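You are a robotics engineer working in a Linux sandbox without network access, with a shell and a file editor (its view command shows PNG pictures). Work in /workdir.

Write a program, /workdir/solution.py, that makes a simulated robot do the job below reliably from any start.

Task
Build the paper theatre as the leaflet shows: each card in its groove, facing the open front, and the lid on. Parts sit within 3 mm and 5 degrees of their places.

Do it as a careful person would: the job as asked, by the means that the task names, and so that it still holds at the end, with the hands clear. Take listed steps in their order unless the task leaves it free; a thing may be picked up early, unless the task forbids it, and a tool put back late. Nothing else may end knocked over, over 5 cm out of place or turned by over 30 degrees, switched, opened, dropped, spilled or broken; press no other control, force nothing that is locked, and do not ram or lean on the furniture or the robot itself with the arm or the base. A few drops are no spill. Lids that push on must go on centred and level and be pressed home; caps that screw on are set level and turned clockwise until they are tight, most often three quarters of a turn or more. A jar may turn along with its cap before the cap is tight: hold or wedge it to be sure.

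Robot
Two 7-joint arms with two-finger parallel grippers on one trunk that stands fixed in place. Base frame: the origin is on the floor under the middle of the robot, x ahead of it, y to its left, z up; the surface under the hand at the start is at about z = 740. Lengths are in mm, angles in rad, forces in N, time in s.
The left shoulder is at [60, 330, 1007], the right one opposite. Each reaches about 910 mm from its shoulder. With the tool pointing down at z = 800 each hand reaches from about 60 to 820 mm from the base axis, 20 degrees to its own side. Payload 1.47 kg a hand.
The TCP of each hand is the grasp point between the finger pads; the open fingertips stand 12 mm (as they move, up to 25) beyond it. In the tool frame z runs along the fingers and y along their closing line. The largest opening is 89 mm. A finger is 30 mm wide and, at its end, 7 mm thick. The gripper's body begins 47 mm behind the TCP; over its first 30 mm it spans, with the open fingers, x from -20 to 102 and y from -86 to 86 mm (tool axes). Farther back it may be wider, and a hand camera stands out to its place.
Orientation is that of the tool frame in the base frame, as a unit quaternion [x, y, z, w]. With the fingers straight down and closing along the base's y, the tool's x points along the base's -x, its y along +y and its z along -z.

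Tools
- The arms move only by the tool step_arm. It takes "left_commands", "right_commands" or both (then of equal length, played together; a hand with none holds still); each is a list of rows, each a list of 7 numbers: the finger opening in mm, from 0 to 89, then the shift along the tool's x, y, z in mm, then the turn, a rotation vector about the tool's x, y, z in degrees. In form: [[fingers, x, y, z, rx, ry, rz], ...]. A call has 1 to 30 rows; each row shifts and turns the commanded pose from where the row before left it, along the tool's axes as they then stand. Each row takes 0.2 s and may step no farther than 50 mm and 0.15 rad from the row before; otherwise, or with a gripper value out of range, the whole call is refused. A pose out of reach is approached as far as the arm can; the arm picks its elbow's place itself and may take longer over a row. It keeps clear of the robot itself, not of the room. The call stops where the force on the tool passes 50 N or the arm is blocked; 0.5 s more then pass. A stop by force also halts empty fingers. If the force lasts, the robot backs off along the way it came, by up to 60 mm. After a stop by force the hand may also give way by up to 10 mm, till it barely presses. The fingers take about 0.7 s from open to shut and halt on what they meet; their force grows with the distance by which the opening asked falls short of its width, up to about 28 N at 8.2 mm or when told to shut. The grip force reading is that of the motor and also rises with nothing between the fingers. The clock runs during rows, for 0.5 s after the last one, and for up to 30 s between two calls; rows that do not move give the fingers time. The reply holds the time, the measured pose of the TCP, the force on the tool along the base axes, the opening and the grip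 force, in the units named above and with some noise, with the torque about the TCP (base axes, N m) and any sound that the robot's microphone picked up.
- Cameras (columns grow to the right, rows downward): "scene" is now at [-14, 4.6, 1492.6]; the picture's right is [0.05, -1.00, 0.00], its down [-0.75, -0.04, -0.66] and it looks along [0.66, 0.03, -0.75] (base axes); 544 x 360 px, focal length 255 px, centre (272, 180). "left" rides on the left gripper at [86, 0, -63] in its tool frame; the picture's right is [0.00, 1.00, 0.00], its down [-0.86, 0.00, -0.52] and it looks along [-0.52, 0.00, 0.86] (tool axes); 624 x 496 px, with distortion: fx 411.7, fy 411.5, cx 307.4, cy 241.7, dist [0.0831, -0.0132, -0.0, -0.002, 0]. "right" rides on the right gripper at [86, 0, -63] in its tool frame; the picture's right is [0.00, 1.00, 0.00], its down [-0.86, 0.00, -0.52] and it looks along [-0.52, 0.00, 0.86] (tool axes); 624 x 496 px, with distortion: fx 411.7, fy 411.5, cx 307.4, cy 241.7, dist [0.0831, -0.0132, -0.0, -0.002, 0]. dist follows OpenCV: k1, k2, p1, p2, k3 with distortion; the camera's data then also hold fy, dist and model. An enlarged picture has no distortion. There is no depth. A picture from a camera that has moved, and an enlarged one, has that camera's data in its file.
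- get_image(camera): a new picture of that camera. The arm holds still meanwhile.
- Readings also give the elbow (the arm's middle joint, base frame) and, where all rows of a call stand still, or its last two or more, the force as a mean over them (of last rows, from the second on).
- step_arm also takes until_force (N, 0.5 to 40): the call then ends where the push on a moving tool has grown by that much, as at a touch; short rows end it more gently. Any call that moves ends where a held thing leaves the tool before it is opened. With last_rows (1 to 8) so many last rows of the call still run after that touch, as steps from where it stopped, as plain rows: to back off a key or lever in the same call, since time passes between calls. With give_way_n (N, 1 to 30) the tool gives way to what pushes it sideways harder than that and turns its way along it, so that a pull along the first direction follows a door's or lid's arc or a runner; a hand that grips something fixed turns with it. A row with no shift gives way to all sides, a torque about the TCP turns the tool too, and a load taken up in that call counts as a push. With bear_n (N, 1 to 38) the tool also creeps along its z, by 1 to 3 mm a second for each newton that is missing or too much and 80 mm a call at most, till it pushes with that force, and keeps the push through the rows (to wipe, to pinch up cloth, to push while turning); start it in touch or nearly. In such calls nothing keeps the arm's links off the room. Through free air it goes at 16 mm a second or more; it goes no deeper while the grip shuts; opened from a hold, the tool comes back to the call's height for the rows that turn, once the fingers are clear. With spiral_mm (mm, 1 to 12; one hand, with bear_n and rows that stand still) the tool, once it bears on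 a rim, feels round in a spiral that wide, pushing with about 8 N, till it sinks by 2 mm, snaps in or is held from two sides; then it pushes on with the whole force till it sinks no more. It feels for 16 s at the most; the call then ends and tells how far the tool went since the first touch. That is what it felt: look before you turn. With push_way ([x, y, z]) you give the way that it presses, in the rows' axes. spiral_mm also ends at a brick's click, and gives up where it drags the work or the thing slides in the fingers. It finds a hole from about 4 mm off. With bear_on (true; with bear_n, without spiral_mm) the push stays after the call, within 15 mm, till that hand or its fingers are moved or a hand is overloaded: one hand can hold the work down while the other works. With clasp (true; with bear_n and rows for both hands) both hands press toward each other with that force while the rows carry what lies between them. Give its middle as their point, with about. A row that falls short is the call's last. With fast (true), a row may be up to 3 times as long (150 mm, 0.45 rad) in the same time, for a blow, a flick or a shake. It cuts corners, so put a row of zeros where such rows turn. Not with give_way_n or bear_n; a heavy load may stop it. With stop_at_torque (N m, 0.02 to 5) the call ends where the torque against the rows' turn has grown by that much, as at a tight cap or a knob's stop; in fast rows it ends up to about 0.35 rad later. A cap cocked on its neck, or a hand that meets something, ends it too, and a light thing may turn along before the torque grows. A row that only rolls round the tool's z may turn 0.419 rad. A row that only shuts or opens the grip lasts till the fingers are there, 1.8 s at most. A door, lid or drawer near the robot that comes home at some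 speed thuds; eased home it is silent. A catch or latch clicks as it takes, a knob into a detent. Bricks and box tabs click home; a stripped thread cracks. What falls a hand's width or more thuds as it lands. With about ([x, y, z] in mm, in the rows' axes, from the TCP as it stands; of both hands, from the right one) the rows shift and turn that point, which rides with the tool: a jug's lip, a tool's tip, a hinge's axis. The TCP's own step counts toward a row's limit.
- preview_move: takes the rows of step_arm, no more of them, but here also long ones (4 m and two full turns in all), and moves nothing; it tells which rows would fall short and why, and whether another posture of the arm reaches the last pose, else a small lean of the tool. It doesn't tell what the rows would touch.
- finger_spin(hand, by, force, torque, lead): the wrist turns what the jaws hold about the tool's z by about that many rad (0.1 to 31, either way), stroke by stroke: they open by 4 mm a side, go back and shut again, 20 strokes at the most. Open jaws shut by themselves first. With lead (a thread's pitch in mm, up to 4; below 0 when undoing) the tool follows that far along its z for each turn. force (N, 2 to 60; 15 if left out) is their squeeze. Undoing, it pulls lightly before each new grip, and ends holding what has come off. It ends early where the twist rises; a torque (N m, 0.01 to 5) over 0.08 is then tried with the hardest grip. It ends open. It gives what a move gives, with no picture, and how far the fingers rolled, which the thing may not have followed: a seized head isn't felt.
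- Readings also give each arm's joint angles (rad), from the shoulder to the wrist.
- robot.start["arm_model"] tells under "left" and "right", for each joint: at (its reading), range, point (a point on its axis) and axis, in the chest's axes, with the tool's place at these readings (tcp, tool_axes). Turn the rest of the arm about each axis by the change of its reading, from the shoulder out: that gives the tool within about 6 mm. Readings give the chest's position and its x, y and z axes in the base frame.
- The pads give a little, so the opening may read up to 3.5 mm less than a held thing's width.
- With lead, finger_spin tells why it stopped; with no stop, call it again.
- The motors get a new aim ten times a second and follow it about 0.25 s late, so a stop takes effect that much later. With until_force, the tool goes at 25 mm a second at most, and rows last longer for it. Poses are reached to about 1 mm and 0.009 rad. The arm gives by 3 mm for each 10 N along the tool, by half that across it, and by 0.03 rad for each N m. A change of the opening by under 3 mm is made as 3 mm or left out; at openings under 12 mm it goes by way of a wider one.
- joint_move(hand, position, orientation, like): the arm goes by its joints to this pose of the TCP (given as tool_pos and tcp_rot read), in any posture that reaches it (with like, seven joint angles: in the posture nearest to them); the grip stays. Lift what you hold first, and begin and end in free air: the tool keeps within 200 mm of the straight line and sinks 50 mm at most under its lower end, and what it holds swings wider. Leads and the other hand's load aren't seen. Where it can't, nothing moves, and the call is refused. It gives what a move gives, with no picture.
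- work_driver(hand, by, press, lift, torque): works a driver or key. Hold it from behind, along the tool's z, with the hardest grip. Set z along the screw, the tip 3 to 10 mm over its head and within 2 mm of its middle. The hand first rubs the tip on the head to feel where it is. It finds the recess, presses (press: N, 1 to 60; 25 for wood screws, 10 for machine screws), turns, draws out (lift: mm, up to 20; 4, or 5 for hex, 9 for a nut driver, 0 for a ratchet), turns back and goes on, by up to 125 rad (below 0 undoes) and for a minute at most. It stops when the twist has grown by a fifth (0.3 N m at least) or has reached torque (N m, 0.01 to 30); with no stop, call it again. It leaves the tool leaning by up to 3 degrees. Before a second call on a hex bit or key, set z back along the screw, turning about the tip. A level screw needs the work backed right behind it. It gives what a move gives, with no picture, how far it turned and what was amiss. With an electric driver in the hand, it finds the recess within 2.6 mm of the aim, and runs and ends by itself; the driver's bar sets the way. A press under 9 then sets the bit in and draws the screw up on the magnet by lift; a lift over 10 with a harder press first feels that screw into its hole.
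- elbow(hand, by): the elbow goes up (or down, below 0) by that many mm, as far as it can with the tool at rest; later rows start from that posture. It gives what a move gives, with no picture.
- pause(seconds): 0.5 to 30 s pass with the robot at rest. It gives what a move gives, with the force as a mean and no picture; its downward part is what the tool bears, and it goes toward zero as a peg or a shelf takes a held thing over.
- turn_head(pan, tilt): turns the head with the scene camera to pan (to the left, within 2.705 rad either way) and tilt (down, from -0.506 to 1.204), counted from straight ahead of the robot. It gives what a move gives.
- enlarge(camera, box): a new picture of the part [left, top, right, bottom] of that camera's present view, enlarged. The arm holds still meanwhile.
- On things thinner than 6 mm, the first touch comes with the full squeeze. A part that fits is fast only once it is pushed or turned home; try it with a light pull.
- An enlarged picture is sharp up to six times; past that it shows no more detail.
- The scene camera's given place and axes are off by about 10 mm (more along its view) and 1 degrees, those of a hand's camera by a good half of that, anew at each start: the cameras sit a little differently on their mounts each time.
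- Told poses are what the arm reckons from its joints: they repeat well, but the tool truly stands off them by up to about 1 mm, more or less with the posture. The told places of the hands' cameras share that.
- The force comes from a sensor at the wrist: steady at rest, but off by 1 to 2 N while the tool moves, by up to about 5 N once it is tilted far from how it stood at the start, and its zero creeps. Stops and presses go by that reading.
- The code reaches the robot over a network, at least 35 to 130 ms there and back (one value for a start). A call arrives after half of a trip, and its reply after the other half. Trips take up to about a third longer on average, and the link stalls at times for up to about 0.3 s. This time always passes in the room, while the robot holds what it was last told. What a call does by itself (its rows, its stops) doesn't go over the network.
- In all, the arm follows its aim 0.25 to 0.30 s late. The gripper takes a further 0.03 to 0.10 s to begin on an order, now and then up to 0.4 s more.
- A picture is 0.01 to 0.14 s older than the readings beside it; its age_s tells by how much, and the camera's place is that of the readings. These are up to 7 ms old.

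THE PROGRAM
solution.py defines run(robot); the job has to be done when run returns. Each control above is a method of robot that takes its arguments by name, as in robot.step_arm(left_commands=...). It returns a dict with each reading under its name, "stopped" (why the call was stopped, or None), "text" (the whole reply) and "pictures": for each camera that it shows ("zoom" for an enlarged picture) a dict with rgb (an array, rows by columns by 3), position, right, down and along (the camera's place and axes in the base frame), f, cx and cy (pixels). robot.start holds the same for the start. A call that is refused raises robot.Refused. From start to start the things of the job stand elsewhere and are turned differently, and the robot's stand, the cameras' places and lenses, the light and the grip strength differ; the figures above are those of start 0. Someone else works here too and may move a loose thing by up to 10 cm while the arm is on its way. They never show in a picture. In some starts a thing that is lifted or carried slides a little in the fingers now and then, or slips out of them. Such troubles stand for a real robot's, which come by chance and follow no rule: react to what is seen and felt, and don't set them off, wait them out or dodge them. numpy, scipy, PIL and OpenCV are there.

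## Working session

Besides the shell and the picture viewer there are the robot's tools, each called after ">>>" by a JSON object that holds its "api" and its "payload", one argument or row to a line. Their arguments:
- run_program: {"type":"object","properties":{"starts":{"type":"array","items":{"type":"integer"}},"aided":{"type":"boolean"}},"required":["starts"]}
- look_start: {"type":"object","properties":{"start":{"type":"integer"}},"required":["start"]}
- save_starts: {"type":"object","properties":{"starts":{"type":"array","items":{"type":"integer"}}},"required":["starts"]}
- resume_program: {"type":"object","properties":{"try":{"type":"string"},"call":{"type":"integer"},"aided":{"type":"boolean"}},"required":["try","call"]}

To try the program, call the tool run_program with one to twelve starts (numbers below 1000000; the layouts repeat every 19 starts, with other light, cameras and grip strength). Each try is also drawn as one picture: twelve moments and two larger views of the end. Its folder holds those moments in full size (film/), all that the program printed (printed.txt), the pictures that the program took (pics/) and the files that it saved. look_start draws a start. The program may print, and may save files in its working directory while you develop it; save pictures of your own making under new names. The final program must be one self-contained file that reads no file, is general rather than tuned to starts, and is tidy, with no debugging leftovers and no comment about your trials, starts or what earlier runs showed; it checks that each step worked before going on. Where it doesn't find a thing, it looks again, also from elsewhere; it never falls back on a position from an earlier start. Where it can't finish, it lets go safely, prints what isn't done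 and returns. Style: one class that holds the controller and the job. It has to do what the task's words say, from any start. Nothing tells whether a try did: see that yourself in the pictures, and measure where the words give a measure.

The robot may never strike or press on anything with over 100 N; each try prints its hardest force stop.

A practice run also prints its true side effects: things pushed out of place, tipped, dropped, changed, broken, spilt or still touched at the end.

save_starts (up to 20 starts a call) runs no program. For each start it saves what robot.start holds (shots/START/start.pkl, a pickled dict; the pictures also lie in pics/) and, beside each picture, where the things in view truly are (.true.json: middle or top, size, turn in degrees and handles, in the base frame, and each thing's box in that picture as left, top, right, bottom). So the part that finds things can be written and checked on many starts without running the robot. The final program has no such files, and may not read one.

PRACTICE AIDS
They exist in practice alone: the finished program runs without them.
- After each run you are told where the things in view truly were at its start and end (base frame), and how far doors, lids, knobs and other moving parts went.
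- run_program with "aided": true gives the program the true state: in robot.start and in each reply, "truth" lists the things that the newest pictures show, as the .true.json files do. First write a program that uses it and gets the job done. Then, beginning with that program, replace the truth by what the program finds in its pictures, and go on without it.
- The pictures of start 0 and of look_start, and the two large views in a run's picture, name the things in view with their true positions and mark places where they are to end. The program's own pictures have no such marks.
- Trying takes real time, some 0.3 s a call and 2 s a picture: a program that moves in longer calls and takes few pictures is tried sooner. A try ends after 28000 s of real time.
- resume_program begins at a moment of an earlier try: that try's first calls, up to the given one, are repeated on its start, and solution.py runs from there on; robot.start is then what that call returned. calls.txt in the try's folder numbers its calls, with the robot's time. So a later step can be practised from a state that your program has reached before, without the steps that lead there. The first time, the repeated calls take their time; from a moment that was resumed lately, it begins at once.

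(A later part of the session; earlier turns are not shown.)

```bash
cd /workdir/dev; cat p6_recover.py
```

```text
    # ------------------------------------------------- finding a fallen card

    def things(self, fallen):
        """What stands on the table beside a fallen part, each with its pose."""
        things = [(name, pose) for name, pose in self.place.items() if name != fallen]
        for board, stands in STANDS.items():
            things += [(name, self.place[board] @ frame((x, y, BOARD + CARD[2])))
                       for name, (x, y) in stands.items() if name in self.waiting and name != fallen]
        return things

    def note_places(self):
        """Notes where the lid and the two boards with their stands are."""
        self.place["lid"] = next(self.sightings("lid"))
        for board, stands in STANDS.items():
            name, (x, y) = next(iter(stands.items()))
            self.place[board] = levelled(next(self.sightings("standing " + name))) @ frame((-x, -y, 0))

    def check_places(self):
        """Looks from the head whether the loose things are still where they were."""
        self.park_hands()
        for name, pose in self.place.items():
            view = self.zoom(pose[:3, 3], 640)
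            sure, seen = self.locate(view, name, pose, 120, 45, STANDING)
            if sure > 0.6 and (apart(pose, seen) > (6, 3)).any():
                self.place[name] = levelled(seen, pose[2, 3])

    def zones(self):
        """Places to search: where a part was last, and then all over the table."""
        zones = [np.array([x, y, TABLE]) for x in (380, 650) for y in (-300, -30, 240, 510)]
        return [self.last_seen, *sorted(zones, key=lambda zone: norm(zone - self.last_seen))]

    def look_around(self, point, rolls):
        """Pictures of a place from several sides."""
        hand = self.nearer_hand(frame(point))
        line = (point - self.arm[hand]["shoulder"])[:2]
        point = [*(point[:2] + line * max(330 / norm(line) - 1, 0)), TABLE + 260]
        self.opening[hand] = OPEN
        return [self.hover(hand, point, heading(line) + 180 + roll, back=60) for roll in rolls]

    def distance_field(self, views, name, grid):
        """How far each point lies outside the space that has a card's colour in all views."""
        gaps, cap = [], 20.0
        for view in views:
            local = carry(inv(self.eye(view)), grid)
            pixels = project(view, local)
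            inside = ((pixels > 0) & (pixels < np.array(view["image"].shape[1::-1]) - 1)).all(-1)
            gaps.append(np.where(inside, sample(colour_distance(view, name), pixels) * local[..., 2], np.nan))
        gaps = np.array(gaps)
        near = ((gaps < cap).sum(0) >= 2) & (grid[..., 2] > TABLE - 1)
        for view, gap in zip(views, gaps):
            shown = self.unhidden(view, self.eye(view), grid[near], self.things(name))
            gap[near] = np.where(shown | (gap[near] < 0), gap[near], np.nan)
        field = np.clip(np.nan_to_num(gaps, nan=-cap).max(0), -cap, cap)
        return np.where(near, np.where(np.isfinite(gaps).sum(0) >= 2, field, cap / 2), cap)

    def coloured_share(self, views, name, pose):
        """How much of a card's border, where it should be in sight, has the card's colour."""
        points, hits = carry(pose, card_ring(4, 10)), []
        for view in views:
            eye = self.eye(view)
            shown = points[self.unhidden(view, eye, points, self.things(name))]
            if len(shown):
                hits += list(sample(colour_distance(view, name), project(view, carry(inv(eye), shown))) < 0.005)
        return sum(hits) / max(len(hits), 50)

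    def search_views(self, views, name, middle, span):
        """How surely, and in what pose, a card lies in any way within span of a place."""
        step = span / 45.0
        low = np.array([*(middle[:2] - span), TABLE + 1 - step])
        grid = low + step * np.stack(np.mgrid[:91, :91, :int(230 / step)], -1)
        field = self.distance_field(views, name, grid)
        seeds, guesses = grid[np.abs(field) < step / 2], []
        for pose in fit_outline(field, low, step, seeds) if len(seeds) > 20 else ():
            if len(guesses) < 5 and all(norm(pose[:3, 3] - other[:3, 3]) > 8 for other in guesses):
                guesses.append(pose)
        if norm((self.place["case"][:3, 3] - middle)[:2]) < span:
            guesses += [self.place["case"] @ self.seat(other) for other in self.waiting]
        best = 0.0, None
        for pose in guesses:
            (pose,), (share,), _ = self.fit(views, [(name, pose, FALLEN)], reaches=(10, 7, 5, 3, 2),
                                            screens=self.things(name))
            best = max(best, (share * self.coloured_share(views, name, pose), pose), key=lambda result: result[0])
        return best

    def find_fallen(self, name):
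        """Searches for a card; gives its pose, but for which edge is its top and which face its front."""
        for zone in self.zones():
            views = self.look_around(zone, (-120, 0, 120))
            sure, card = self.search_views(views, name, zone, 220)
            if sure > 0.2 and (sure < 0.75 or norm((card[:3, 3] - zone)[:2]) > 110):
                views += self.look_around(card[:3, 3], (150, 60, -60, -150))
                sure, card = self.search_views(views, name, card[:3, 3], 140)
            if sure > 0.5:
                break
        else:
            raise LookupError(f"the {name} card was not found")
        loose = [(thing, pose, STANDING / 2) for thing, pose in self.place.items()]
        cards = [(name, card)] + [thing for thing in self.things(name) if thing[0] in ORDER]
        poses, shares, _ = self.fit(views, loose, reaches=(12, 8, 5, 3, 2), screens=cards)
        self.note("refined", shares, [inv(a[1]) @ b for a, b in zip(loose, poses)])
        self.place.update({thing: levelled(pose, old[2, 3])
                           for (thing, old, _), pose, share in zip(loose, poses, shares) if share > 0.45})
        self.last_seen = card[:3, 3]
        return card if card[2, 1] > 0 else card @ frame(turn=(0, 0, 180))

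    # ---------------------------------------------- picking a fallen card up

    def relief(self, fallen):
        """Heights of the table, of the things on it, of the robot and of the walls about it."""
        big, small = (self.place[board][:3, 3] for board in STANDS)
        back = max(big[0], small[0])
        walls = [((back + 190, small[1] + 20, 0), (1200, big[1], 1500)), ((back + 330, -900, 0), (1200, 900, 1500)),
                 ((0, -900, 0), (1200, small[1] - 320, 1500))]
        return relief_of([(pose, self.models[name]["boxes"]) for name, pose in self.things(fallen)]
                         + [(np.eye(4), BODY + walls), (self.table, [((-2, -1200, -30), (1200, 1200, 0))])])

    def grasps(self, relief, card, holds):
        """Holds on a lying or leaning card that keep the hand clear of everything, as (hand, hold), the best first."""
        poses = card @ np.array([hold.pose for hold in holds])
        openings = np.array([hold.opening for hold in holds])
        needed = np.array([-1.0 if hold.scoop else 1.5 for hold in holds])
        steepest = np.array([(0.76 if hold.depth >= DEEP else 0.7) if hold.scoop else 1.0 for hold in holds])
        room = np.full(len(poses), -np.inf)
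        for opening in set(openings):
            chosen = (openings == opening) & (-poses[:, 2, 2] > 0.4) & (-poses[:, 2, 2] <= steepest)
            room[chosen] = 4
            for back in (0, 15, 35):
                way = poses[chosen] @ frame((0, 0, -back))
                room[chosen] = np.minimum(room[chosen], headroom(relief, way, *hand_outline(opening)))
                chosen &= room > needed
        found = []
        for hand in SIDE:
            fits = (room > needed) & self.can_reach(hand, poses) & self.can_reach(hand, poses @ frame((0, 0, -35)))
            costs = norm(poses[:, :3, 3] - self.arm[hand]["shoulder"], axis=1) / 30 + 30 * poses[:, 2, 2] - 3 * room
            found += [(costs[i] + holds[i].cost, hand, i) for i in np.flatnonzero(fits)]
        return [(hand, holds[i]) for _, hand, i in sorted(found)]

    def untried(self, pose):
        return all(norm((pose - other)[:3, 3]) > 15 for other in self.tried)

    def best_grasp(self, relief, card, holds):
        """The best new hold that an arm can get to, as (hand, hold), or None."""
        grasps = [(hand, hold) for hand, hold in self.grasps(relief, card, holds) if self.untried(card @ hold.pose)]
        for hand, hold in grasps[:4] + grasps[4::len(grasps) // 10 + 1]:
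            pose = card @ hold.pose
            if self.can_get_to(hand, pose @ frame((0, 0, -30)), pose):
                return hand, hold
        return None

    def draw_near(self, hand, opening, pose):
        self.opening[hand] = opening
        self.tried.append(pose)
        self.park(OTHER[hand])
        self.travel(hand, pose @ frame((0, 0, -30)))

    def stand_up(self, hand, card, hold, inward):
        """Swings a card whose edge lies on a fingertip up about its far edge, and slides the finger down behind it."""
        start, length = self.aim[hand], hold.scoop
        slope, height = np.arcsin(card[:3, 1] @ inward), length - PINCH - 2
        shifts = [length * ((np.cos(slope) - np.cos(swing)) * inward + (np.sin(swing) - np.sin(slope)) * UP)
                  + 9 * (swing - slope) * inward
                  for swing in np.linspace(slope, np.arcsin(height / (length - hold.depth)), 12)]
        last = shifted(start, shifts[-1][2] * UP + (length * np.cos(slope) - 0.25 * height) * inward)
        tip = carry(last, (0, -np.sign(last[2, 1]) * hold.opening / 2, FINGERTIP))
        steep = turned(last, np.cross(UP, inward) * (70 + np.degrees(np.arcsin(start[2, 2]))), tip)
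        self.move(hand, *[shifted(start, shift) for shift in shifts], last, self.leaned(hand, steep, about=tip), step=4)

    def pick_up(self, name, card, hand, hold):
        """Takes a fallen card by a hold and lifts it clear; where that fails, the hand ends empty."""
        self.draw_near(hand, hold.opening, card @ hold.pose)
        (card,), (share,), _ = self.fit([self.look(hand)], [(name, card, FALLEN / 4)],
                                        reaches=(14, 8, 5, 3), screens=self.things(name))
        if share < 0.35:
            return
        grasp = card @ hold.pose
        inward = grasp[:3, 2] * (1, 1, 0) / norm(grasp[:2, 2]) if hold.scoop else np.zeros(3)
        self.move(hand, shifted(grasp @ frame((0, 0, -30)), -3 * inward))
        self.move(hand, shifted(grasp @ frame((0, 0, 2.5 if hold.scoop else 0)), -3 * inward), step=2.5, until=3)
        short = self.tool(hand)[2, 3] - grasp[2, 3]
        self.note("short", short)
        if short < 0.4 * hold.depth + 1:
            self.move(hand, shifted(grasp, UP * short + 3 * inward), step=2.5)
            if hold.scoop and hold.depth < DEEP:
                self.stand_up(hand, card, hold, inward)
            self.note("raised", hand)
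            self.grip(hand, 0.0)
            self.move(hand, shifted(self.aim[hand], 9 * UP + 2 * inward), step=3)
        if self.holds(hand) and self.state[hand + "_finger_gap"] < (hold.opening - 6 if hold.scoop else 4):
            rise = max(hold.scoop - 25, 60)
            self.move(hand, self.leaned(hand, shifted(self.aim[hand], rise * (UP + inward / 4))), step=3)
            self.note("lifted", self.state[hand + "_finger_gap"])
        if self.holds(hand) and self.state[hand + "_finger_gap"] < 2.3:
            high = shifted(self.aim[hand], UP * (TABLE + 280 - self.aim[hand][2, 3]))
            self.move(hand, self.leaned(hand, high), step=15)
        else:
            self.let_go(hand)

    # ------------------------------------ sliding a card to where it is taken

    def table_edge(self, view, side):
        """Points of the table's front edge; it is first picked up where it shows against the robot's dark trunk."""
        grid = np.stack(np.meshgrid(np.arange(140, 380.0), np.arange(30, 270, 10) * side, TABLE), -1)[:, :, 0]
        light = sample(tone(view, "light"), project(view, carry(inv(self.eye(view)), grid)))
        rise = int(np.median(np.argmax(light[:7] > np.percentile(light, 85) - 0.7, axis=1)))
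        if not 10 < rise < 220:
            raise RuntimeError("the table's edge was not found")
        near = np.arange(rise - 7, rise + 8)
        return grid[np.arange(len(grid)), near[np.argmax(light[:, near + 2] - light[:, near - 2], axis=1)]]

    def measure_table(self, name):
        """Finds the table's front edge, and the places along it where a hand gets under a card."""
        self.opening = dict.fromkeys(SIDE, OPEN)
        points = np.vstack([self.table_edge(self.hover(hand, (400, 130 * side, TABLE + 260), 180), side)
                            for hand, side in SIDE.items()])
        slope, middle = siegelslopes(points[:, 0], points[:, 1])
        self.table = upright((middle, 0, TABLE), -np.degrees(np.arctan(slope)))
        relief = self.relief(name)
        tried = [settled(relief, carry(self.table, (18, y, 0)), 90) for y in (-100, -50, 0, 50, 100, 550)]
        places = [card[1, 3] for card in tried if self.best_grasp(relief, card, self.sure_holds)]
        self.edge_places = np.array([*places, 600])

    def push_spot(self, relief, card, turn, moves):
        """Which way open fingertips face to push a card, their spot behind it, and which of its moves they can make."""
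        quarter = round(turn / 90)
        skew = np.radians(turn - 90 * quarter)
        half, wide = CARD[[2, 0] if quarter % 2 else [0, 2]]
        rear = card @ card_edge(quarter - 1) @ frame((np.clip(half * np.tan(skew), 28 - wide, wide - 28), 0, 0))
        feet = carry(rear, list(product((-PUSH_GAP / 2 - 3, PUSH_GAP / 2 + 3), [0], (SLACK + 2, 20, 35))))
        ground = height_at(relief, feet + moves[:, None]).max(1)
        borne = height_at(relief, carry(card, card_ring(-4, 9)) + moves[:, None]).max(1) > ground[0] - 1
        fits = abs(skew) < 0.5 and card[2, 1] > 0.94 and ground[0] < rear[2, 3] - abs(rear[2, 0]) * PUSH_GAP / 2 + 2
        way = upright(0, heading(-rear[:3, 2]))[:3, 0]
        spot = np.array([*rear[:2, 3], ground[0] - 1]) - SLACK * way
        return way, spot, np.logical_and.accumulate(fits & borne & (ground < ground[0] + 1))

    def slides(self, relief, name, card):
        """Yields the new slides that a card can make without climbing.

        It may be pressed on its border over level ground; the solid sky, lying flat, also on its middle.
        """
        middle, yaw, flat = card[:3, 3], heading(card[:3, 0]), card[2, 1] > 0.9993
        ring = card_ring(0 if headroom(relief, card, card_ring(0, 15)) > -3 else 4, 15)
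        spots = carry(card, [(0, 0, 0), *card_ring(4, 5)])
        ground = height_at(relief, spots)
        for turn in np.arange(0, 360, 22.5):
            way = upright(0, yaw + turn)[:3, 0]
            moves = np.arange(0, 125, 6.0)[:, None] * way
            failed = [opening for place, other, opening in self.strokes
                      if norm(middle - place) < 6 and way @ other > 0.96]
            facing, behind, pushed = self.push_spot(relief, card, turn, moves)
            level = (spots[:, 2] - ground < 3) & (np.abs(height_at(relief, spots + moves[:, None]) - ground) < 1.5)
            level[:, 0] = name == "sky" and flat
            level = np.logical_and.accumulate(level)
            on_table = carry(inv(self.table), middle + moves)
            reach = norm((middle + moves - self.arm[self.nearer_hand(card)]["shoulder"])[:, :2], axis=1)
            free = (on_table[:, 0] > 18) & (on_table[:, 1] < 630) & (reach < max(reach[0], 800))
            under = height_at(relief, carry(card, ring) + moves[:, None])
            for i in range(1, np.argmin([*(free & (pushed | level.any(1)))[1:], False]) + 1):
                if (steps := under[i] > under[i - 1] + 3.5).any():
                    before = settled(relief, middle + moves[i - 2], yaw) if i > 2 else card
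                    if (under[i] > carry(before, ring)[:, 2] + 2)[steps].any():
                        break
                if i > 1 and pushed[i] and PUSH_GAP not in failed:
                    yield Slide(1, moves[i], PUSH_GAP, facing, behind + np.outer((0, 12, -12), np.cross(UP, facing)))
                if i > 1 and level[i].any() and 0 not in failed:
                    yield Slide(2 if flat else 5, moves[i], 0.0, way, spots[level[i]])

    def press(self, relief, card, slide):
        """A hand, its opening and the poses between which its fingertips make a slide; or None."""
        _, shift, opening, way, spots = slide
        local = np.abs(carry(inv(card), spots))[:, [0, 2]] > CARD[[0, 2]] - 5
        order = np.argsort((spots - card[:3, 3]) @ way + 150 * local @ np.abs(way @ card[:3, [0, 2]]))
        tip = list(product((-15, 15), (-opening / 2 - 6.5, opening / 2 + 6.5), [fingertip(opening)]))
        stances, outward = product([0], (0, 180, 90, 270, 45, 135, 225, 315)), None
        if opening:
            stances, outward, shift = product((3, 20), (0, 180)), -way, shift + SLACK * way
        near = self.nearer_hand(card)
        for spot, hand, (pitch, roll) in product(spots[order], (near, OTHER[near]), stances):
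            with suppress(RuntimeError):
                pose = turned(pointing_down(spot + UP * FINGERTIP, heading(way) + roll), pitch * np.cross(UP, way))
                pose = max((self.leaned(hand, shifted(pose, end), outward) for end in (0, shift)),
                           key=lambda end: end[2, 2])
                corners = carry(pose, tip)
                lowest = corners[corners[:, 2] < corners[:, 2].min() + 1].mean(0)
                poses = np.array([shifted(pose, at + UP - lowest) for at in np.linspace(spot, spot + shift, 12)])
                if (pose[2, 2] < -0.82 and (opening or self.untried(poses[0]))
                        and (headroom(relief, poses, *hand_outline(opening)) > -1).all()
                        and self.can_reach(hand, shifted(poses, pose[:3, 2] * -8)).all()
                        and (hand == near or self.can_get_to(hand, poses[0], poses[-1]))):
                    return hand, opening, poses[0], poses[-1]
        return None

    def plan_route(self, relief, name, card, holds):
        """The ends of a few slides that lead to a new place in and around which the card can be taken."""
        yaw, cell = heading(card[:3, 0]), 9.0

        def cell_of(place):
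            return round(place[0] / cell), round(place[1] / cell)

        def can_take(pose):
            rim = carry(pose, card_ring(0, 9))
            return ((rim[:, 2] - height_at(relief, rim) > 5).sum() > 2
                    and (rim[:, 2].max() > TABLE + 4 or np.abs(self.edge_places - pose[1, 3]).min() < 30)
                    and len(self.grasps(relief, pose, holds)) > 1)

        queue, least, visited = [(0.0, 0, (), [], None)], {}, set(map(cell_of, self.visited))
        best, budget = (0, []), 6000
        while queue and budget > 0 and best[0] < 5:
            _, spent, _, route, slide = heappop(queue)
            budget -= 10 if best[0] else 1
            if len(route) == 1 and not self.press(relief, card, slide):
                continue
            pose = settled(relief, route[-1], yaw) if route else card
            if route and can_take(pose):
                beside = [settled(relief, route[-1] + cell * way, yaw) for way in (*np.eye(3)[:2], *-np.eye(3)[:2])]
                around = 1 + sum(other[2, 3] < pose[2, 3] + 4 and can_take(other) for other in beside)
                best = max(best, (around, route), key=lambda result: result[0])
            for slide in self.slides(relief, name, pose):
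                end, cost = pose[:3, 3] + slide.shift, spent + slide.cost
                key = *cell_of(end), 0.0 if route else slide.opening
                if cost < least.get(key, np.inf) and key[:2] not in visited:
                    least[key] = cost
                    rest = np.hypot(end[0] - self.table[0, 3], np.abs(self.edge_places - end[1]).min()) / 90
                    rank = cost + norm(slide.shift) / 1000 + (rest if height_at(relief, end) <= TABLE else 0)
                    heappush(queue, (rank, cost, key, [*route, end], slide))
        return best[1]

    def next_stroke(self, relief, name, card):
        """The stroke that brings a card farthest along its route, which loses the stages passed; or None."""
        slides = list(self.slides(relief, name, card))
        for stage in reversed(range(len(self.route))):
            way = (self.route[stage] - card[:3, 3])[:2]
            on_route = [slide for slide in slides if norm(slide.shift[:2] - way) < min(0.4 * norm(way), 20)]
            for slide in sorted(on_route, key=lambda slide: norm(slide.shift[:2] - way) + 6 * slide.cost)[:6]:
                if stroke := self.press(relief, card, slide):
                    del self.route[:stage]
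                    return stroke
        return None

    def drag(self, card, hand, opening, first, last):
        """Sets the fingertips down on or behind a card and slides it slowly over the ground."""
        shift = (last - first)[:3, 3]
        self.strokes.append((card[:3, 3], shift / norm(shift), opening))
        self.draw_near(hand, opening, first)
        touched = not self.move(hand, shifted(first, UP * 6), shifted(first, UP * -5), step=1.5, until=3)
        off = self.tool(hand)[2, 3] - first[2, 3]
        self.note("touched", touched, off, opening)
        if touched and abs(off) < 4:
            self.move(hand, shifted(first, UP * (off - 2.2)))
            self.move(hand, shifted(last, UP * (off - 2.2)), step=4, until=20)
            self.note("dragged", self.state[hand + "_wrist_force"])
            self.last_seen = card[:3, 3] + shift
        clear = shifted(self.aim[hand], UP * 8)
        self.move(hand, clear, clear @ frame((0, 0, -20)), step=5)
        self.opening[hand] = OPEN

    def work_on(self, name, card, holds):
        """Tries one of the holds on a fallen card, or slides it toward a place for one; False if neither can be."""
        grasp = self.best_grasp(self.relief(name), card, holds)
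        self.note("grasp", grasp)
        if grasp:
            self.pick_up(name, card, *grasp)
            return True
        if self.edge_places is None:
            self.measure_table(name)
        relief = self.relief(name)
        stroke = self.next_stroke(relief, name, card)
        if not stroke:
            self.route = self.plan_route(relief, name, card, holds)
            stroke = self.next_stroke(relief, name, card)
        if stroke:
            self.drag(card, *stroke)
        return bool(stroke)

    def recover_card(self, name):
        """Takes up a card that has fallen or stuck; gives the hand that has it."""
        self.tried, self.strokes, self.visited, self.route = [], [], [], []
        for _ in range(60):
            self.check_places()
            card = self.find_fallen(name)
            self.visited.append(card[:3, 3])
            if not any(self.work_on(name, card, holds) for holds in (self.sure_holds, self.all_holds)):
                if not self.tried:
                    break
                self.tried, self.strokes, self.visited = [], [], []
            for hand in filter(self.holds, SIDE):
                return hand
        raise LookupError(f"the {name} card could not be taken up")

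    # ------------------------------------------ turning a card the right way

    def meeting_pose(self, hand, flip=180, lean=45.0):
        """Where a hand holds a card in the air for the head to see and the other hand to take."""
        middle = frame((430, 0, TABLE + 240), (-lean * SIDE[hand], 0, 0))
        return middle @ pointing_down(UP * 55, 90 * SIDE[hand] + flip)

    def show(self, hand, name, held, pose):
        """Holds a card before the head; gives the picture and the card's pose in the hand."""
        self.travel(hand, pose)
        if not self.holds(hand):
            raise RuntimeError(f"the {name} card slipped out of the fingers")
        card = self.tool(hand) @ held
        view = self.zoom(card[:3, 3], 330)
        sure, card = self.locate(view, name, card, 60, 90, PINCHED, axes=card[:3, [2, 0, 1]])
        if sure < 0.5:
            raise RuntimeError(f"the {name} card was not made out in the hand")
        return view, inv(self.tool(hand)) @ card

    def read_faces(self, hand, name):
        """Looks at both faces of a held card; gives its pose in the hand with top and front right."""
        colour, having, lacking = MARKS[name]
        held, readings = inv(edge_hold(0, 0)), []
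        for flip in (0, 180):
            view, held = self.show(hand, name, held, self.meeting_pose(hand, flip))
            for turn in ((0, 0, 0), (180, 0, 0), (0, 180, 0), (0, 0, 180)):
                local = inv(self.eye(view)) @ self.tool(hand) @ held @ frame(turn=turn)
                if local[:3, 1] @ local[:3, 3] > 0:
                    shades = [sample(tone(view, colour), project(view, carry(local, np.insert(marks, 1, 0, 1)))).mean()
                              for marks in (having, lacking)]
                    readings.append((shades[0] - shades[1], turn))
        self.note("faces", name, readings)
        return held @ frame(turn=max(readings)[1])

    def hand_over(self, hand, name, held):
        """The other hand takes a held card by its top edge if that is free, else by a side; gives its pose there."""
        taker = OTHER[hand]
        angles = [np.degrees(np.arccos((held @ edge_hold(edge, 0))[2, 2].clip(-1, 1))) for edge in range(4)]
        edge = 0 if 70 < angles[0] < 140 else max((1, 3), key=angles.__getitem__)
        meeting = self.meeting_pose(taker, lean=max(angles[edge] / 2, 45))
        hold = min((edge_hold(edge, flip) for flip in (0, 180)), key=lambda hold: (meeting @ inv(held @ hold))[2, 2])
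        self.note("hand over", edge, angles)
        _, held = self.show(hand, name, held, meeting @ inv(held @ hold))
        grasp = self.tool(hand) @ held @ hold
        self.opening[taker] = 30.0
        self.move(taker, grasp @ frame((0, 0, -120)))
        if not (self.move(taker, grasp, step=5, until=4) and self.grip(taker, 0.0) > 0.5):
            self.let_go(taker)
            raise RuntimeError(f"the {name} card was not handed over")
        self.note("both", self.state["left_wrist_force"], self.state["right_wrist_force"])
        self.grip(hand, 30.0)
        self.move(hand, self.aim[hand] @ frame((0, 0, -90)))
        self.park(hand)
        return inv(hold)

    def regain_card(self, name):
        """Gets a card, held askew or fallen, well by its top edge; gives the hand and the card's pose in it."""
        hand = next(filter(self.holds, SIDE), None) or self.recover_card(name)
        held = self.read_faces(hand, name)
        for _ in range(4):
            tip, axis = carry(inv(held), (0, 0, FINGERTIP)), inv(held)[:3, 2]
            if abs(tip[0]) < 25 and 10 < CARD[2] - tip[2] < 30 and -axis[2] > 0.93:
                return hand, held
            hand, held = OTHER[hand], self.hand_over(hand, name, held)
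        raise RuntimeError(f"the {name} card could not be turned upright")
```

```bash
cd /workdir/dev; cat p1_head.py p3_ctrl.py p5_job.py p7_main.py
```

```text
"""Builds the paper theatre: seven cards into their grooves, back to front, then the lid."""
from collections import namedtuple
from contextlib import contextmanager, suppress
from functools import cache
from heapq import heappop, heappush
from itertools import product

import cv2
import numpy as np
from scipy.spatial import ConvexHull
from scipy.spatial.transform import Rotation
from scipy.stats import siegelslopes

SIDE = {"left": 1, "right": -1}
OTHER = {"left": "right", "right": "left"}
UP = np.array([0.0, 0.0, 1.0])
TABLE = 740.0
OPEN = 89.0

# A way to take a fallen card; scoop is the card's length from the edge taken, or 0 for a pinch.
Hold = namedtuple("Hold", "cost opening depth scoop pose")
# A way to shift a lying card: open fingertips push it from a spot behind it, shut ones press on it at any of the spots.
Slide = namedtuple("Slide", "cost shift opening way spots")


def frame(position=(0, 0, 0), turn=(0, 0, 0)):
    """A pose as a 4 x 4 matrix, from a position and a rotation vector in degrees."""
    pose = np.eye(4)
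    pose[:3, :3] = Rotation.from_rotvec(np.radians(turn)).as_matrix()
    pose[:3, 3] = position
    return pose


def upright(position, yaw):
    return frame(position, (0, 0, yaw))


def pointing_down(position, yaw):
    return upright(position, yaw) @ frame(turn=(0, 180, 0))


def turn_of(pose):
    return np.degrees(Rotation.from_matrix(pose[:3, :3]).as_rotvec())


def yaw_of(pose):
    return np.degrees(np.arctan2(-pose[0, 1], pose[1, 1]))


def wrap(angle):
    return (angle + 180.0) % 360.0 - 180.0


def levelled(pose, height=TABLE):
    return upright((*pose[:2, 3], height), yaw_of(pose))


def apart(first, second):
    """Distance in mm and angle in degrees between two poses."""
    gap = np.linalg.inv(first) @ second
    return np.array([np.linalg.norm(gap[:3, 3]), np.linalg.norm(turn_of(gap))])


def carry(pose, points):
    return np.asarray(points, float) @ pose[:3, :3].T + pose[:3, 3]


def shifted(pose, shift):
    return frame(shift) @ pose


def turned(pose, turn, about=None):
    """The pose turned by a rotation vector in base axes, about a point or its own origin."""
    about = pose[:3, 3] if about is None else np.asarray(about)
    return frame(about, turn) @ frame(-about) @ pose


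inv = np.linalg.inv
norm = np.linalg.norm



class Theatre:
    """The controller and the job.

    A step that another try may mend raises RuntimeError; LookupError means that nothing is left to try.
    """

    def __init__(self, robot):
        self.robot = robot
        self.state = robot.start
        self.opening = {hand: OPEN for hand in SIDE}
        self.aim = {hand: self.tool(hand) for hand in SIDE}
        self.arm = {hand: self.measure_arm(hand) for hand in SIDE}
        self.mount = {camera: np.eye(4) for camera in ("scene", *SIDE)}
        self.gains = dict.fromkeys(self.mount)
        self.models = {"case": case_model(), "lid": lid_model()}
        for name in ORDER:
            self.models[name] = card_model(name, in_stand=False)
            self.models["standing " + name] = card_model(name, in_stand=True)
        for board, stands in STANDS.items():
            self.models[board] = board_model(stands)
        self.all_holds = card_holds()
        self.sure_holds = [hold for hold in self.all_holds if hold.depth >= DEEP or not hold.scoop]
        self.overview, self.tiles = None, []
        self.place = {}
        self.waiting = list(ORDER)
        self.table, self.edge_places = upright((BODY[0][1][0], 0, TABLE), 0), None
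        self.last_seen = None
        self.tried, self.strokes, self.visited, self.route = [], [], [], []

    @contextmanager
    def trying(self):
        """Ends a try at a step where it goes wrong in a way that another try may mend."""
        try:
            yield
        except RuntimeError as trouble:
            print(f"Trying again, as {trouble}.")

    # ------------------------------------------------------------------ arms

    def measure_arm(self, hand):
        """Shoulder, greatest stretch, and the wrist's place behind and beside the tool."""
        model = self.robot.start["arm_model"][hand]
        points, axis = np.array(model["point"]), np.array(model["axis"][6])
        wrist = points[5] - model["tcp"]
        return {"shoulder": points[1] + self.robot.start["chest position"],
                "stretch": norm(points[3] - points[1]) + norm(points[4] - points[3]),
                "behind": abs(wrist @ axis), "beside": norm(np.cross(wrist, axis))}

    def tool(self, hand):
        pose = frame(self.state[hand + "_tool_pos"])
        pose[:3, :3] = Rotation.from_quat(self.state[hand + "_tcp_rot"]).as_matrix()
        return pose

    def spare_reach(self, hand, pose):
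        arm, axis = self.arm[hand], pose[..., :3, 2]
        line = pose[..., :3, 3] - arm["behind"] * axis - arm["shoulder"]
        across = norm(np.cross(line, axis), axis=-1) - arm["beside"]
        return arm["stretch"] - 13.0 - np.hypot((line * axis).sum(-1), across)

    def can_reach(self, hand, poses):
        """Which poses are neither too far off nor too near the shoulder, and within the roll's range."""
        line = poses[..., :3, 3] - self.arm[hand]["shoulder"]
        wrist = (line - self.arm[hand]["behind"] * poses[..., :3, 2])[..., :2]
        facing = (poses[..., :2, 0] * wrist).sum(-1) / norm(wrist, axis=-1)
        return ((self.spare_reach(hand, poses) > 0) & (facing > -0.94)
                & (np.minimum(norm(wrist, axis=-1), norm(line[..., :2], axis=-1)) > 235))

    def leaned(self, hand, pose, outward=None, about=None):
        """The pose with the wrist leaned toward the shoulder just as far as reach asks."""
        if outward is None:
            outward = pose[:3, 3] - self.arm[hand]["shoulder"]
        axis = np.cross(outward, UP)
        for lean in np.arange(0.0, 45.0, 0.5):
            trial = turned(pose, axis / norm(axis) * lean, about)
            if self.spare_reach(hand, trial) >= 0:
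                return trial
        raise RuntimeError(f"a place is out of the {hand} arm's reach")

    def split(self, hand, pose):
        """Position, tilt, yaw and wrist roll; the yaw is counted on through the roll's range."""
        axis = np.cross(-UP, pose[:3, 2])
        tilt = axis / max(norm(axis), 1e-9) * np.degrees(np.arccos(np.clip(-pose[2, 2], -1, 1)))
        line = pose[:3, 3] - self.arm[hand]["shoulder"]
        bearing = heading(line)
        roll = wrap(yaw_of(turned(pose, -tilt)) - bearing - 180.0)
        return np.r_[pose[:3, 3], tilt, bearing + 180.0 + roll], roll

    def rows(self, hand, poses, step, turn=8.0):
        """Rows of step_arm that lead through the poses."""
        last = self.aim[hand]
        start, roll = self.split(hand, last)
        joint = SIDE[hand] * np.degrees(self.state[hand + "_joint angles"][6])
        start[6] += 360.0 * round((joint - roll) / 360.0)
        rows = []
        for pose in poses:
            end = self.split(hand, pose)[0]
            if abs(wrap(end[6] - start[6])) < 20:
                end[6] = start[6] + wrap(end[6] - start[6])
            way = end - start
            count = int(np.ceil(max(norm(way[:3]) / step, (norm(way[3:6]) + abs(way[6])) / turn, 1)))
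            for i in range(1, count + 1):
                at = start + way * i / count
                here = turned(pointing_down(at[:3], at[6]), at[3:6])
                change = inv(last) @ here
                rows.append([self.opening[hand], *change[:3, 3], *turn_of(change)])
                last = here
            start = end
        return rows

    def play(self, hand, rows, **options):
        for first in range(0, len(rows), 30):
            part = [[float(value) for value in row] for row in rows[first:first + 30]]
            self.state = self.robot.step_arm(**{hand + "_commands": part}, **options)
            if self.state["stopped"]:
                return False
        return True

    def still(self, hand, count=2):
        return [[self.opening[hand], 0, 0, 0, 0, 0, 0]] * count

    def track(self, hand, aim):
        """Notes the commanded pose, which lies within the arm's resolution of the measured one."""
        tool = self.tool(hand)
        self.aim[hand] = shifted(turned(tool, np.clip(turn_of(aim @ inv(tool)), -0.33, 0.33)),
                                 np.clip(aim[:3, 3] - tool[:3, 3], -0.65, 0.65))

    def move(self, hand, *poses, step=40.0, until=None):
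        """Goes through the poses; False where a touch or a loss ended the move early."""
        options = {"until_force": until} if until else {}
        carrying = self.holds(hand)
        arrived = self.play(hand, self.rows(hand, poses, step) + self.still(hand), **options)
        if not arrived:
            self.rest()
        self.track(hand, poses[-1])
        if carrying:
            self.last_seen = self.tool(hand)[:3, 3]
        if arrived and not until and (apart(poses[-1], self.tool(hand)) > (8, 3)).any():
            raise RuntimeError(f"the {hand} arm fell short of its aim")
        return arrived

    def rest(self, seconds=0.5):
        self.state = self.robot.pause(seconds=seconds)

    def grip(self, hand, opening):
        self.opening[hand] = opening
        self.play(hand, self.still(hand, 4))
        self.track(hand, self.aim[hand])
        return self.state[hand + "_finger_gap"]

    def holds(self, hand):
        return self.opening[hand] == 0 and self.state[hand + "_finger_gap"] > 0.5

    def load(self, hand):
        return -self.state[hand + "_wrist_force"][2]

    def let_go(self, hand):
        """Lowers what a hand holds until it rests, opens the fingers and draws back."""
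        if self.holds(hand):
            drop = max(self.aim[hand][2, 3] - TABLE - FINGERTIP, 0)
            self.move(hand, shifted(self.aim[hand], -drop * UP), step=5, until=4)
        if self.opening[hand] == 0:
            self.grip(hand, self.state[hand + "_finger_gap"] + 18)
        self.move(hand, self.leaned(hand, self.aim[hand] @ frame((0, 0, -35))), step=10)

    def empty_hands(self):
        for hand in filter(self.holds, SIDE):
            self.let_go(hand)

    def parking(self, hand):
        return pointing_down((540, 500 * SIDE[hand], TABLE + 290), 90 * SIDE[hand])

    def unfold(self, hand):
        """From any posture to the parking place, with the elbow up and the wrist mid-range."""
        pose = self.parking(hand)
        try:
            self.state = self.robot.joint_move(
                hand=hand, position=pose[:3, 3].tolist(),
                orientation=Rotation.from_matrix(pose[:3, :3]).as_quat().tolist(),
                like=[-0.25, 0.15, -0.1, 1.75, 0.0, 1.25, -1.9])
        except self.robot.Refused:
            pass
        self.track(hand, pose)
        self.move(hand, pose)

    # --------------------------------------------------------- finding parts

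    def nearer_hand(self, pose):
        return min(SIDE, key=lambda hand: norm(pose[:3, 3] - self.arm[hand]["shoulder"]))

    def park(self, hand):
        try:
            if norm(self.tool(hand)[:3, 3] - self.parking(hand)[:3, 3]) > 10:
                self.travel(hand, self.parking(hand))
        except RuntimeError:
            self.unfold(hand)
        if np.abs(np.array(self.state[hand + "_joint angles"])[[0, 2, 4]]).max() > 1.0:
            self.unfold(hand)

    def park_hands(self):
        for hand in sorted(SIDE, key=lambda hand: self.tool(hand)[2, 3]):
            self.park(hand)

    def way_to(self, hand, pose, height=TRAVEL):
        """Up, across above everything on the table, and down to a pose."""
        return [self.leaned(hand, shifted(end, UP * (height - end[2, 3])))
                for end in (self.tool(hand), pose) if end[2, 3] < height - 5] + [pose]

    def travel(self, hand, pose, height=TRAVEL):
        return self.move(hand, *self.way_to(hand, pose, height))

    def can_get_to(self, hand, first, last):
        """Parks the other hand and asks the robot whether this one would travel to a pose and on to another."""
        self.park(OTHER[hand])
        rows = np.array(self.rows(hand, [*self.way_to(hand, first), last], 200.0, 30.0)).tolist()
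        try:
            return "fall short" not in self.robot.preview_move(**{hand + "_commands": rows})["text"]
        except self.robot.Refused:
            return False

    def hover(self, hand, point, yaw, aside=0.0, back=20.0):
        """Brings the hand over a point so that its camera has what lies below in view."""
        self.park(OTHER[hand])
        self.travel(hand, self.leaned(hand, pointing_down(point, yaw) @ frame((back, aside, 0))))
        return self.look(hand)

    def survey(self, by_hand=False):
        """Pictures of the whole table, each with the place that it shows."""
        if by_hand:
            zones = [(x, y, TABLE + 290) for y in (450, 200, -50, -300) for x in (450, 680)]
            self.tiles = [(self.hover("left" if y > 0 else "right", (x, y, z), 180), (x, y))
                          for x, y, z in zones]
        self.park_hands()
        if not by_hand:
            self.tiles = [(self.zoom((640, y, TABLE + 40), 640), (640, y)) for y in (420, 80, -260)]

    def sightings(self, name):
        """Yields where a part seems to be: by the last survey first, then by new ones."""
        height = {"case": 0.0, "lid": BOARD + LID_HEIGHT}.get(name, BOARD + CARD[2])
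        swing = 180 if name in ("case", "lid") else 60
        for attempt in range(4):
            if attempt:
                self.survey(by_hand=attempt == 2)
            jitter = upright((3 * attempt, 3 * attempt, TABLE + height), 2 * attempt - 90)
            lifts = np.arange(-attempt, attempt + 1) * 12
            sure, pose = max((self.locate(view, name, shifted(jitter, (*zone, 0)), 260, swing, ROUGH, lifts)
                              for view, zone in self.tiles), key=lambda result: result[0])
            if sure > (0.5 if attempt < 2 else 0.35):
                yield levelled(pose, TABLE + height)
        raise RuntimeError(f"the {name} was not found")

    def calibrate(self, hand):
        """Looks at the case from four sides, for its place and for how the hand's camera sits."""
        views, seen = [], []
        case, lifts = self.place["case"], np.arange(-45, 46, 4.5)
        for yaw, aside in ((90, 40), (150, -40), (210, 40), (270, -40))[::SIDE[hand]]:
            views.append(self.hover(hand, carry(case, UP * (CASE_Z + 135)), yaw, aside))
            sure, pose = self.locate(views[-1], "case", case, 56, 15, ROUGH, lifts)
            if sure < 0.7:
                return False
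            seen.append(pose)
            case, lifts = levelled(pose), pose[2, 3] - TABLE + np.arange(-9, 10, 4.5)
        terms = np.vstack([np.c_[view["told"][:3, :3], -np.eye(3)[:, :2]] for view in views])
        gaps = np.concatenate([UP * TABLE - pose[:3, 3] for pose in seen])
        solution = np.linalg.lstsq(terms, gaps, rcond=None)[0]
        if np.abs(terms @ solution - gaps).max() > 3:
            return False
< truncated lines 349-410 >
..., turn = self.wall_hold(hand, goal)
        self.opening[hand] = 34.0
        self.travel(hand, shifted(case @ hold, UP * 42))
        if self.move(hand, case @ hold, step=5, until=5) and self.grip(hand, 0.0) > 3:
            way = [upright(case[:3, 3] + (goal - case)[:3, 3] * part + UP * 20, yaw_of(case) + turn * part)
                   for part in np.linspace(0, 1, int(abs(turn) / 5) + 12)]
            if self.move(hand, *[pose @ hold for pose in way], step=12):
                self.move(hand, goal @ hold, step=4, until=8)
            self.place["case"] = levelled(self.tool(hand) @ inv(hold))
        self.grip(hand, 34.0)
        self.move(hand, self.tool(hand) @ frame((0, 0, -45)), step=15)
        self.opening[hand] = OPEN

    def set_out_case(self):
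        """Stands the case between the hands with its open front toward the robot."""
        for _ in range(4):
            with self.trying():
                for case in self.sightings("case"):
                    self.place["case"], hand = case, self.nearer_hand(case)
                    if self.calibrate(hand) and self.calibrate_head():
                        break
                goal = self.work_place()
                self.carry_case(hand, goal)
                if (self.calibrate(hand) and (apart(goal, self.place["case"]) < (40, 15)).all()
                        and self.calibrate(OTHER[hand]) and self.calibrate_head()):
                    return
            self.empty_hands()
            self.survey()
        raise LookupError("the case could not be set out")

    # ------------------------------------------------------ taking and aiming

    def find(self, name, offset, spread):
        """The hand for a part and the part's pose, as that hand sees it from an offset."""
        for pose in self.sightings(name):
            for _ in range(3):
                hand = self.nearer_hand(pose)
                self.opening[hand] = OPEN
                yaw = 180 if name == "lid" else yaw_of(pose) + (180 if hand == "left" else 0)
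                view = self.hover(hand, carry(pose, offset), yaw)
                sure, seen = self.locate(view, name, pose, 48, 25, spread)
                if sure < 0.6:
                    break
                if (apart(pose, seen) < (15, 12)).all():
                    return hand, seen
                pose = levelled(seen, pose[2, 3])

    def sight(self, hand, name, held):
        """Measures the case and the part held over it, with the head and the hand at once.

        Gives the part's pose in the hand, or None where the two were not both made out.
        """
        case, part = levelled(self.place["case"]), self.tool(hand) @ held
        views = [self.zoom(carry(case, UP * 95), 380), self.look(hand)]
        if name == "lid":
            spread = BY_KNOB
            _, part = self.locate(views[1], name, part, 8, 15, spread, lifts=(-10, -5, 0), axes=part[:3, :3])
        else:
            spread = PINCHED
            _, part = self.locate(views[0], name, part, 24, 25, spread, axes=part[:3, [2, 0, 1]])
        sure, case = self.locate(views[0], "case", case, 12, 5, STANDING, screens=[(name, part)])
        if sure < 0.55:
            wide = self.zoom(carry(case, UP * 50), 640)
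            sure, case = self.locate(wide, "case", case, 136, 60, STANDING, screens=[(name, part)])
            if sure > 0.7:
                self.place["case"] = levelled(case)
            return None
        (case, part), shares, _ = self.fit(views, [("case", levelled(case), STANDING), (name, part, spread)],
                                           loose={"scene": KNOWN_MOUNT}, reaches=(8, 6, 4, 3, 2, 2))
        self.note("sight", name, shares, inv(case) @ part, inv(self.tool(hand)) @ part, case)
        if min(shares) < 0.6:
            return None
        self.place["case"] = case
        return inv(self.tool(hand)) @ part

    def line_up(self, hand, name, held, goal):
        """Steers the held part to a pose in the case's frame; gives its pose in the hand."""
        clearance = 22.0
        for attempt in range(8):
            aim = self.place["case"] @ shifted(goal, UP * clearance) @ inv(held)
            if apart(aim, self.tool(hand))[0] > 50:
                self.travel(hand, aim, height=aim[2, 3] + 4)
            else:
                self.move(hand, aim, step=8)
            if not self.holds(hand):
                raise RuntimeError(f"the {name} slipped out of the fingers")
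            seen = self.sight(hand, name, held)
            if seen is None:
                clearance = 24.0 + 3 * attempt
                continue
            held = seen
            if (apart(self.place["case"] @ goal, self.tool(hand) @ held) < (2.5, 1.5)).all():
                return held
            clearance = 0.0
        raise RuntimeError(f"the {name} could not be lined up with the case")

    def lead(self, hand, held, poses, step, until):
        """Leads the held part through poses in the case's frame, up to a touch."""
        return self.move(hand, *[self.place["case"] @ pose @ inv(held) for pose in poses], step=step, until=until)

    # ------------------------------------------------------------- the cards

    def take_card(self, name):
        """Draws a card from its stand; gives the hand and the card's pose in it."""
        hand, card = self.find("standing " + name, (0, -50, 125), LEANING)
        self.last_seen, hold = card[:3, 3], edge_hold(0, 180 if hand == "left" else 0)
        grasp = self.leaned(hand, card @ hold, card[:3, 1], carry(card, (0, 0, -CARD[2])))
        self.opening[hand] = 30.0 + 2.5 * apart(card @ hold, grasp)[1]
        self.move(hand, self.leaned(hand, grasp @ frame((0, 0, -35))))
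        if not self.move(hand, grasp, step=5, until=4) or not 0.6 < self.grip(hand, 0.0) < 4:
            self.let_go(hand)
            raise RuntimeError(f"the {name} card was missed")
        self.move(hand, self.leaned(hand, grasp @ frame((0, 0, -25))), step=5)
        return hand, inv(hold)

    def insert_card(self, name, hand, held):
        """Dips one corner into the groove, draws it to the wall, and levels the card going down."""
        groove = GROOVES[ORDER.index(name)]

        def dipped(gap, height, tilt=4.0):
            corner = (WALL_X - gap + min(height, 0) * np.tan(np.radians(tilt)), groove, CASE_Z + height)
            return frame(corner, (0, tilt, 0)) @ frame((-CARD[0], 0, CARD[2]))

        for attempt in range(5):
            held = self.line_up(hand, name, held, dipped(2.6, 5))
            level = frame((0, groove, CASE_Z + CARD[2] - 16))
            tips = carry(level @ inv(held), [(-15, 0, FINGERTIP), (15, 0, FINGERTIP)])[:, 2].min() - CASE_Z
            push, free_load = 0.3 + 0.4 * attempt, self.load(hand)
            if (self.lead(hand, held, [dipped(2.6, 5), dipped(2.6, -4)], 1.5, 3.5)
                    and self.lead(hand, held, [dipped(-push, -4), dipped(-push, -12)], 1.5, 7)
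                    and self.lead(hand, held, [level, shifted(level, UP * (2.5 - tips))], 4, 9)):
                self.grip(hand, 20.0)
                return
            self.note("blocked", name, inv(self.place["case"]) @ self.tool(hand) @ held)
            held = self.ease_out(hand, name, held, free_load)
        raise RuntimeError(f"the {name} card would not go into its groove")

    def ease_out(self, hand, name, held, free_load):
        """Squares a card that is cocked between the walls and lifts it out, unless the case comes along."""
        for _ in range(4):
            if not self.holds(hand):
                raise RuntimeError(f"the {name} card slipped out of the fingers")
            seen = self.sight(hand, name, held)
            held = held if seen is None else seen
            card = inv(self.place["case"]) @ self.tool(hand) @ held
            feet = carry(card, CARD * [(-1, 0, -1), (1, 0, -1)])[:, 2]
            self.note("stuck", card, feet - CASE_Z, self.load(hand) - free_load)
            if feet.max() < CASE_Z - 6:
                self.lead(hand, held, [frame((0, card[1, 3], feet.min() + CARD[2]))], 1, 12)
            low = self.aim[hand]
            if all(self.move(hand, shifted(low, UP * rise), step=5) and self.load(hand) < free_load + 1.3
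                   for rise in (8, CASE_Z + 22 - feet.min())):
                return held
            self.note("hangs", self.load(hand) - free_load)
            self.move(hand, low, step=3, until=8)
        raise LookupError(f"the {name} card is wedged in the case")

    def seat(self, name):
        return frame((0, GROOVES[ORDER.index(name)], FLOOR + CARD[2]))

    def card_is_seated(self, name):
        view = self.zoom(carry(self.place["case"], UP * 60), 350)
        _, case = self.locate(view, "case", levelled(self.place["case"]), 12, 5, STANDING)
        (case, card), shares, _ = self.fit([view], [("case", case, STANDING),
                                                    (name, case @ self.seat(name), SLOTTED)])
        self.note("seated", name, shares, inv(case) @ card)
        return min(shares) > 0.5 and (apart(case @ self.seat(name), card) < (2.5, 2)).all()

    def install_card(self, name):
        """Brings a card into its groove, from its stand or from wherever it has got to."""
        self.last_seen = dict(self.things(None))[name][:3, 3]
        for attempt in range(8):
            with self.trying():
                self.insert_card(name, *(self.regain_card(name) if attempt else self.take_card(name)))
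            self.park_hands()
            if not any(map(self.holds, SIDE)) and self.card_is_seated(name):
                self.models["case"]["boxes"].append(carry(self.seat(name), [-CARD, CARD]))
                self.waiting.remove(name)
                return
        raise LookupError(f"the {name} card could not be seated")

    # --------------------------------------------------------------- the lid

    def find_fallen_lid(self):
        """Searches for the lid on the table, on the case and leaning on it; gives a hand and its pose."""
        self.check_places()
        case = levelled(self.place["case"])
        for zone in self.zones():
            views = self.look_around(zone, (-100, 0, 100))
            guesses = [(upright((*zone[:2], TABLE + 18), 0), 200)]
            if norm((case[:3, 3] - zone)[:2]) < 250:
                leaning = [upright(0, yaw) @ frame((0, -105, 65), (50, 0, 0)) for yaw in range(0, 360, 90)]
                guesses += [(case @ pose, 56) for pose in (frame(UP * (CASE_Z + 8)), *leaning)]
            sure, lid = max((self.locate(view, "lid", guess, span, 180, FALLEN, axes=guess[:3, :3])
                             for view in views for guess, span in guesses), key=lambda result: result[0])
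            (lid,), (share,), _ = self.fit(views, [("lid", lid, FALLEN)], reaches=(14, 8, 5, 3, 2),
                                           screens=self.things("lid"))
            self.note("fallen lid", sure, share, lid)
            if min(sure, share) > 0.55:
                self.last_seen = lid[:3, 3]
                return self.nearer_hand(lid), lid
        raise LookupError("the lid was not found")

    def take_lid(self, hand, lid):
        """Lifts the lid by its knob; gives the lid's pose in the hand."""
        case = self.place["case"]
        outline = np.stack(np.mgrid[-45:116:20, -90:91:20, :1], -1).reshape(-1, 3)

        def cost(hold):
            beside = np.abs(carry(inv(case) @ lid @ hold, outline))[:, :2] - (CASE_X, CASE_Y)
            rolls = [abs(self.split(hand, at @ hold)[1]) for at in (lid, case)]
            return max(rolls) + 20 * max(10 - beside.max(1).min(), 0)

        hold = min((pointing_down(UP * (FINGERTIP + 2), yaw) for yaw in range(0, 360, 15)), key=cost)
        self.opening[hand] = 50.0
        self.park(OTHER[hand])
        self.travel(hand, lid @ shifted(hold, UP * 35))
        if not self.move(hand, lid @ hold, step=5, until=5) or not 15 < self.grip(hand, 0.0) < 28:
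            self.let_go(hand)
            raise RuntimeError("the lid was missed")
        self.move(hand, shifted(lid @ hold, UP * 20), step=5)
        return inv(hold)

    def put_lid_on(self, hand, held):
        """Hooks a back corner of the lid over the case's, draws it snug, levels and presses it."""
        def dipped(gap, height, tilt=3.0):
            corner = frame((CASE_X + gap, CASE_Y + gap, CASE_Z + height), (-tilt, tilt, 0))
            return corner @ frame((-CASE_X - LID_PLAY, -CASE_Y - LID_PLAY, LID_HEIGHT))

        for attempt in range(5):
            held = self.line_up(hand, "lid", held, dipped(3, 5))
            pull = 0.2 + 0.3 * attempt
            if (self.lead(hand, held, [dipped(3, 5), dipped(3, -3.5)], 1.5, 4)
                    and self.lead(hand, held, [dipped(-pull, -3.5, tilt) for tilt in (3, 1.5, 0)], 1, 8)):
                self.lead(hand, held, [shifted(LID_HOME, UP * 3), shifted(LID_HOME, UP * -7)], 1, 15)
                self.note("lid down", inv(self.place["case"]) @ self.tool(hand) @ held)
                self.grip(hand, 50.0)
                return
            self.note("blocked lid", inv(self.place["case"]) @ self.tool(hand) @ held)
            self.move(hand, shifted(self.aim[hand], UP * 25), step=5)
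        raise RuntimeError("the lid would not go on")

    def lid_is_on(self, hand):
        self.opening[hand], home = OPEN, self.place["case"] @ LID_HOME
        view = self.hover(hand, carry(home, UP * 146), 180)
        sure, lid = self.locate(view, "lid", home, 12, 5, ROUGH)
        self.note("lid on", sure, inv(home) @ lid)
        return sure > 0.6 and (apart(home, lid) < (2.4, 1.5)).all()

    def install_lid(self):
        self.last_seen = self.place["lid"][:3, 3]
        for attempt in range(8):
            with self.trying():
                hand, lid = self.find_fallen_lid() if attempt else self.find("lid", UP * 170, STANDING)
                self.put_lid_on(hand, self.take_lid(hand, lid))
                if self.lid_is_on(hand):
                    return
            self.empty_hands()
        raise LookupError("the lid could not be put on")

    # ----------------------------------------------------------------- the job

    def get_ready(self):
        for hand in SIDE:
            self.unfold(hand)
        self.state = self.robot.turn_head(pan=0.1, tilt=0.85)
        self.overview = self.look("scene")
        self.survey()
        self.set_out_case()
        self.survey()
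        self.note_places()

    def build(self):
        try:
            self.get_ready()
            for name in ORDER:
                self.install_card(name)
            self.install_lid()
            print("The theatre is built.")
        except Exception as trouble:
            print(f"Given up, as {trouble}. Not in place: {', '.join([*self.waiting, 'lid'])}.")
        for hand in SIDE:
            with suppress(RuntimeError, self.robot.Refused):
                if self.holds(hand):
                    self.let_go(hand)
                self.park(hand)


def run(robot):
    Theatre(robot).build()
```

```bash
cd /workdir/dev; cat tr.py; python3 tr.py 085_start368 arch | cut -c1-220 | head -90
```

```text
import sys,re,glob
import numpy as np
from scipy.spatial.transform import Rotation as R
d=glob.glob(f'/workdir/runs/{sys.argv[1]}*')[0]; on=False; o=''; n=0
for l in open(d+'/log.txt'):
    w=l.split()
    if len(w)<3: continue
    if w[2]=='INJECT': on=w[3]==sys.argv[2]
    if not on: continue
    if w[2]=='find_fallen' and '<' in l:
        v=[float(x) for x in l[l.rindex('<')+1:l.rindex('>')].split()]; m=R.from_rotvec(np.radians(v[3:])).as_matrix()
        o+=f'\n{w[1]} ({v[0]:.0f},{v[1]:.0f},{v[2]-740:.0f}) y{np.degrees(np.arctan2(m[1,0],m[0,0]))%180:.0f} t{np.degrees(np.arccos(m[2,1])):.0f}'
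    elif w[2]=='plan_route': o+=' plan '+re.sub(r' [0-9.]+\]',']',re.sub(r'\.\d\d','',' '.join(w[4:])))
    elif w[2]=='next_stroke' and w[4]!='None':
        a,b=[[float(x) for x in s.split()[:3]] for s in re.findall(r'<([^>]*)>',l.split('->')[1])]
        o+=f' {w[4][1]}{"D" if w[5]=="0.00" else "P"}@({a[0]:.0f},{a[1]:.0f})+({b[0]-a[0]:.0f},{b[1]-a[1]:.0f})'
    elif w[2] in ('touched','RAISED','pick_up','short','grip'): o+=' '+' '.join(w[2:])
    elif w[2]=='grasp' and w[3]!='None': o+=' '+' '.join(w[3:7])
print(o)

#333 (818,161,66) y116 t90 left o24 d14 b120.0 short -1.03 grip left 0.00 -> 0.00 grip left 18.00 -> 17.90 pick_up -> False RAISED find_fallen a place is out of the left arm's reach RAISED find_fallen a place is out of t
```

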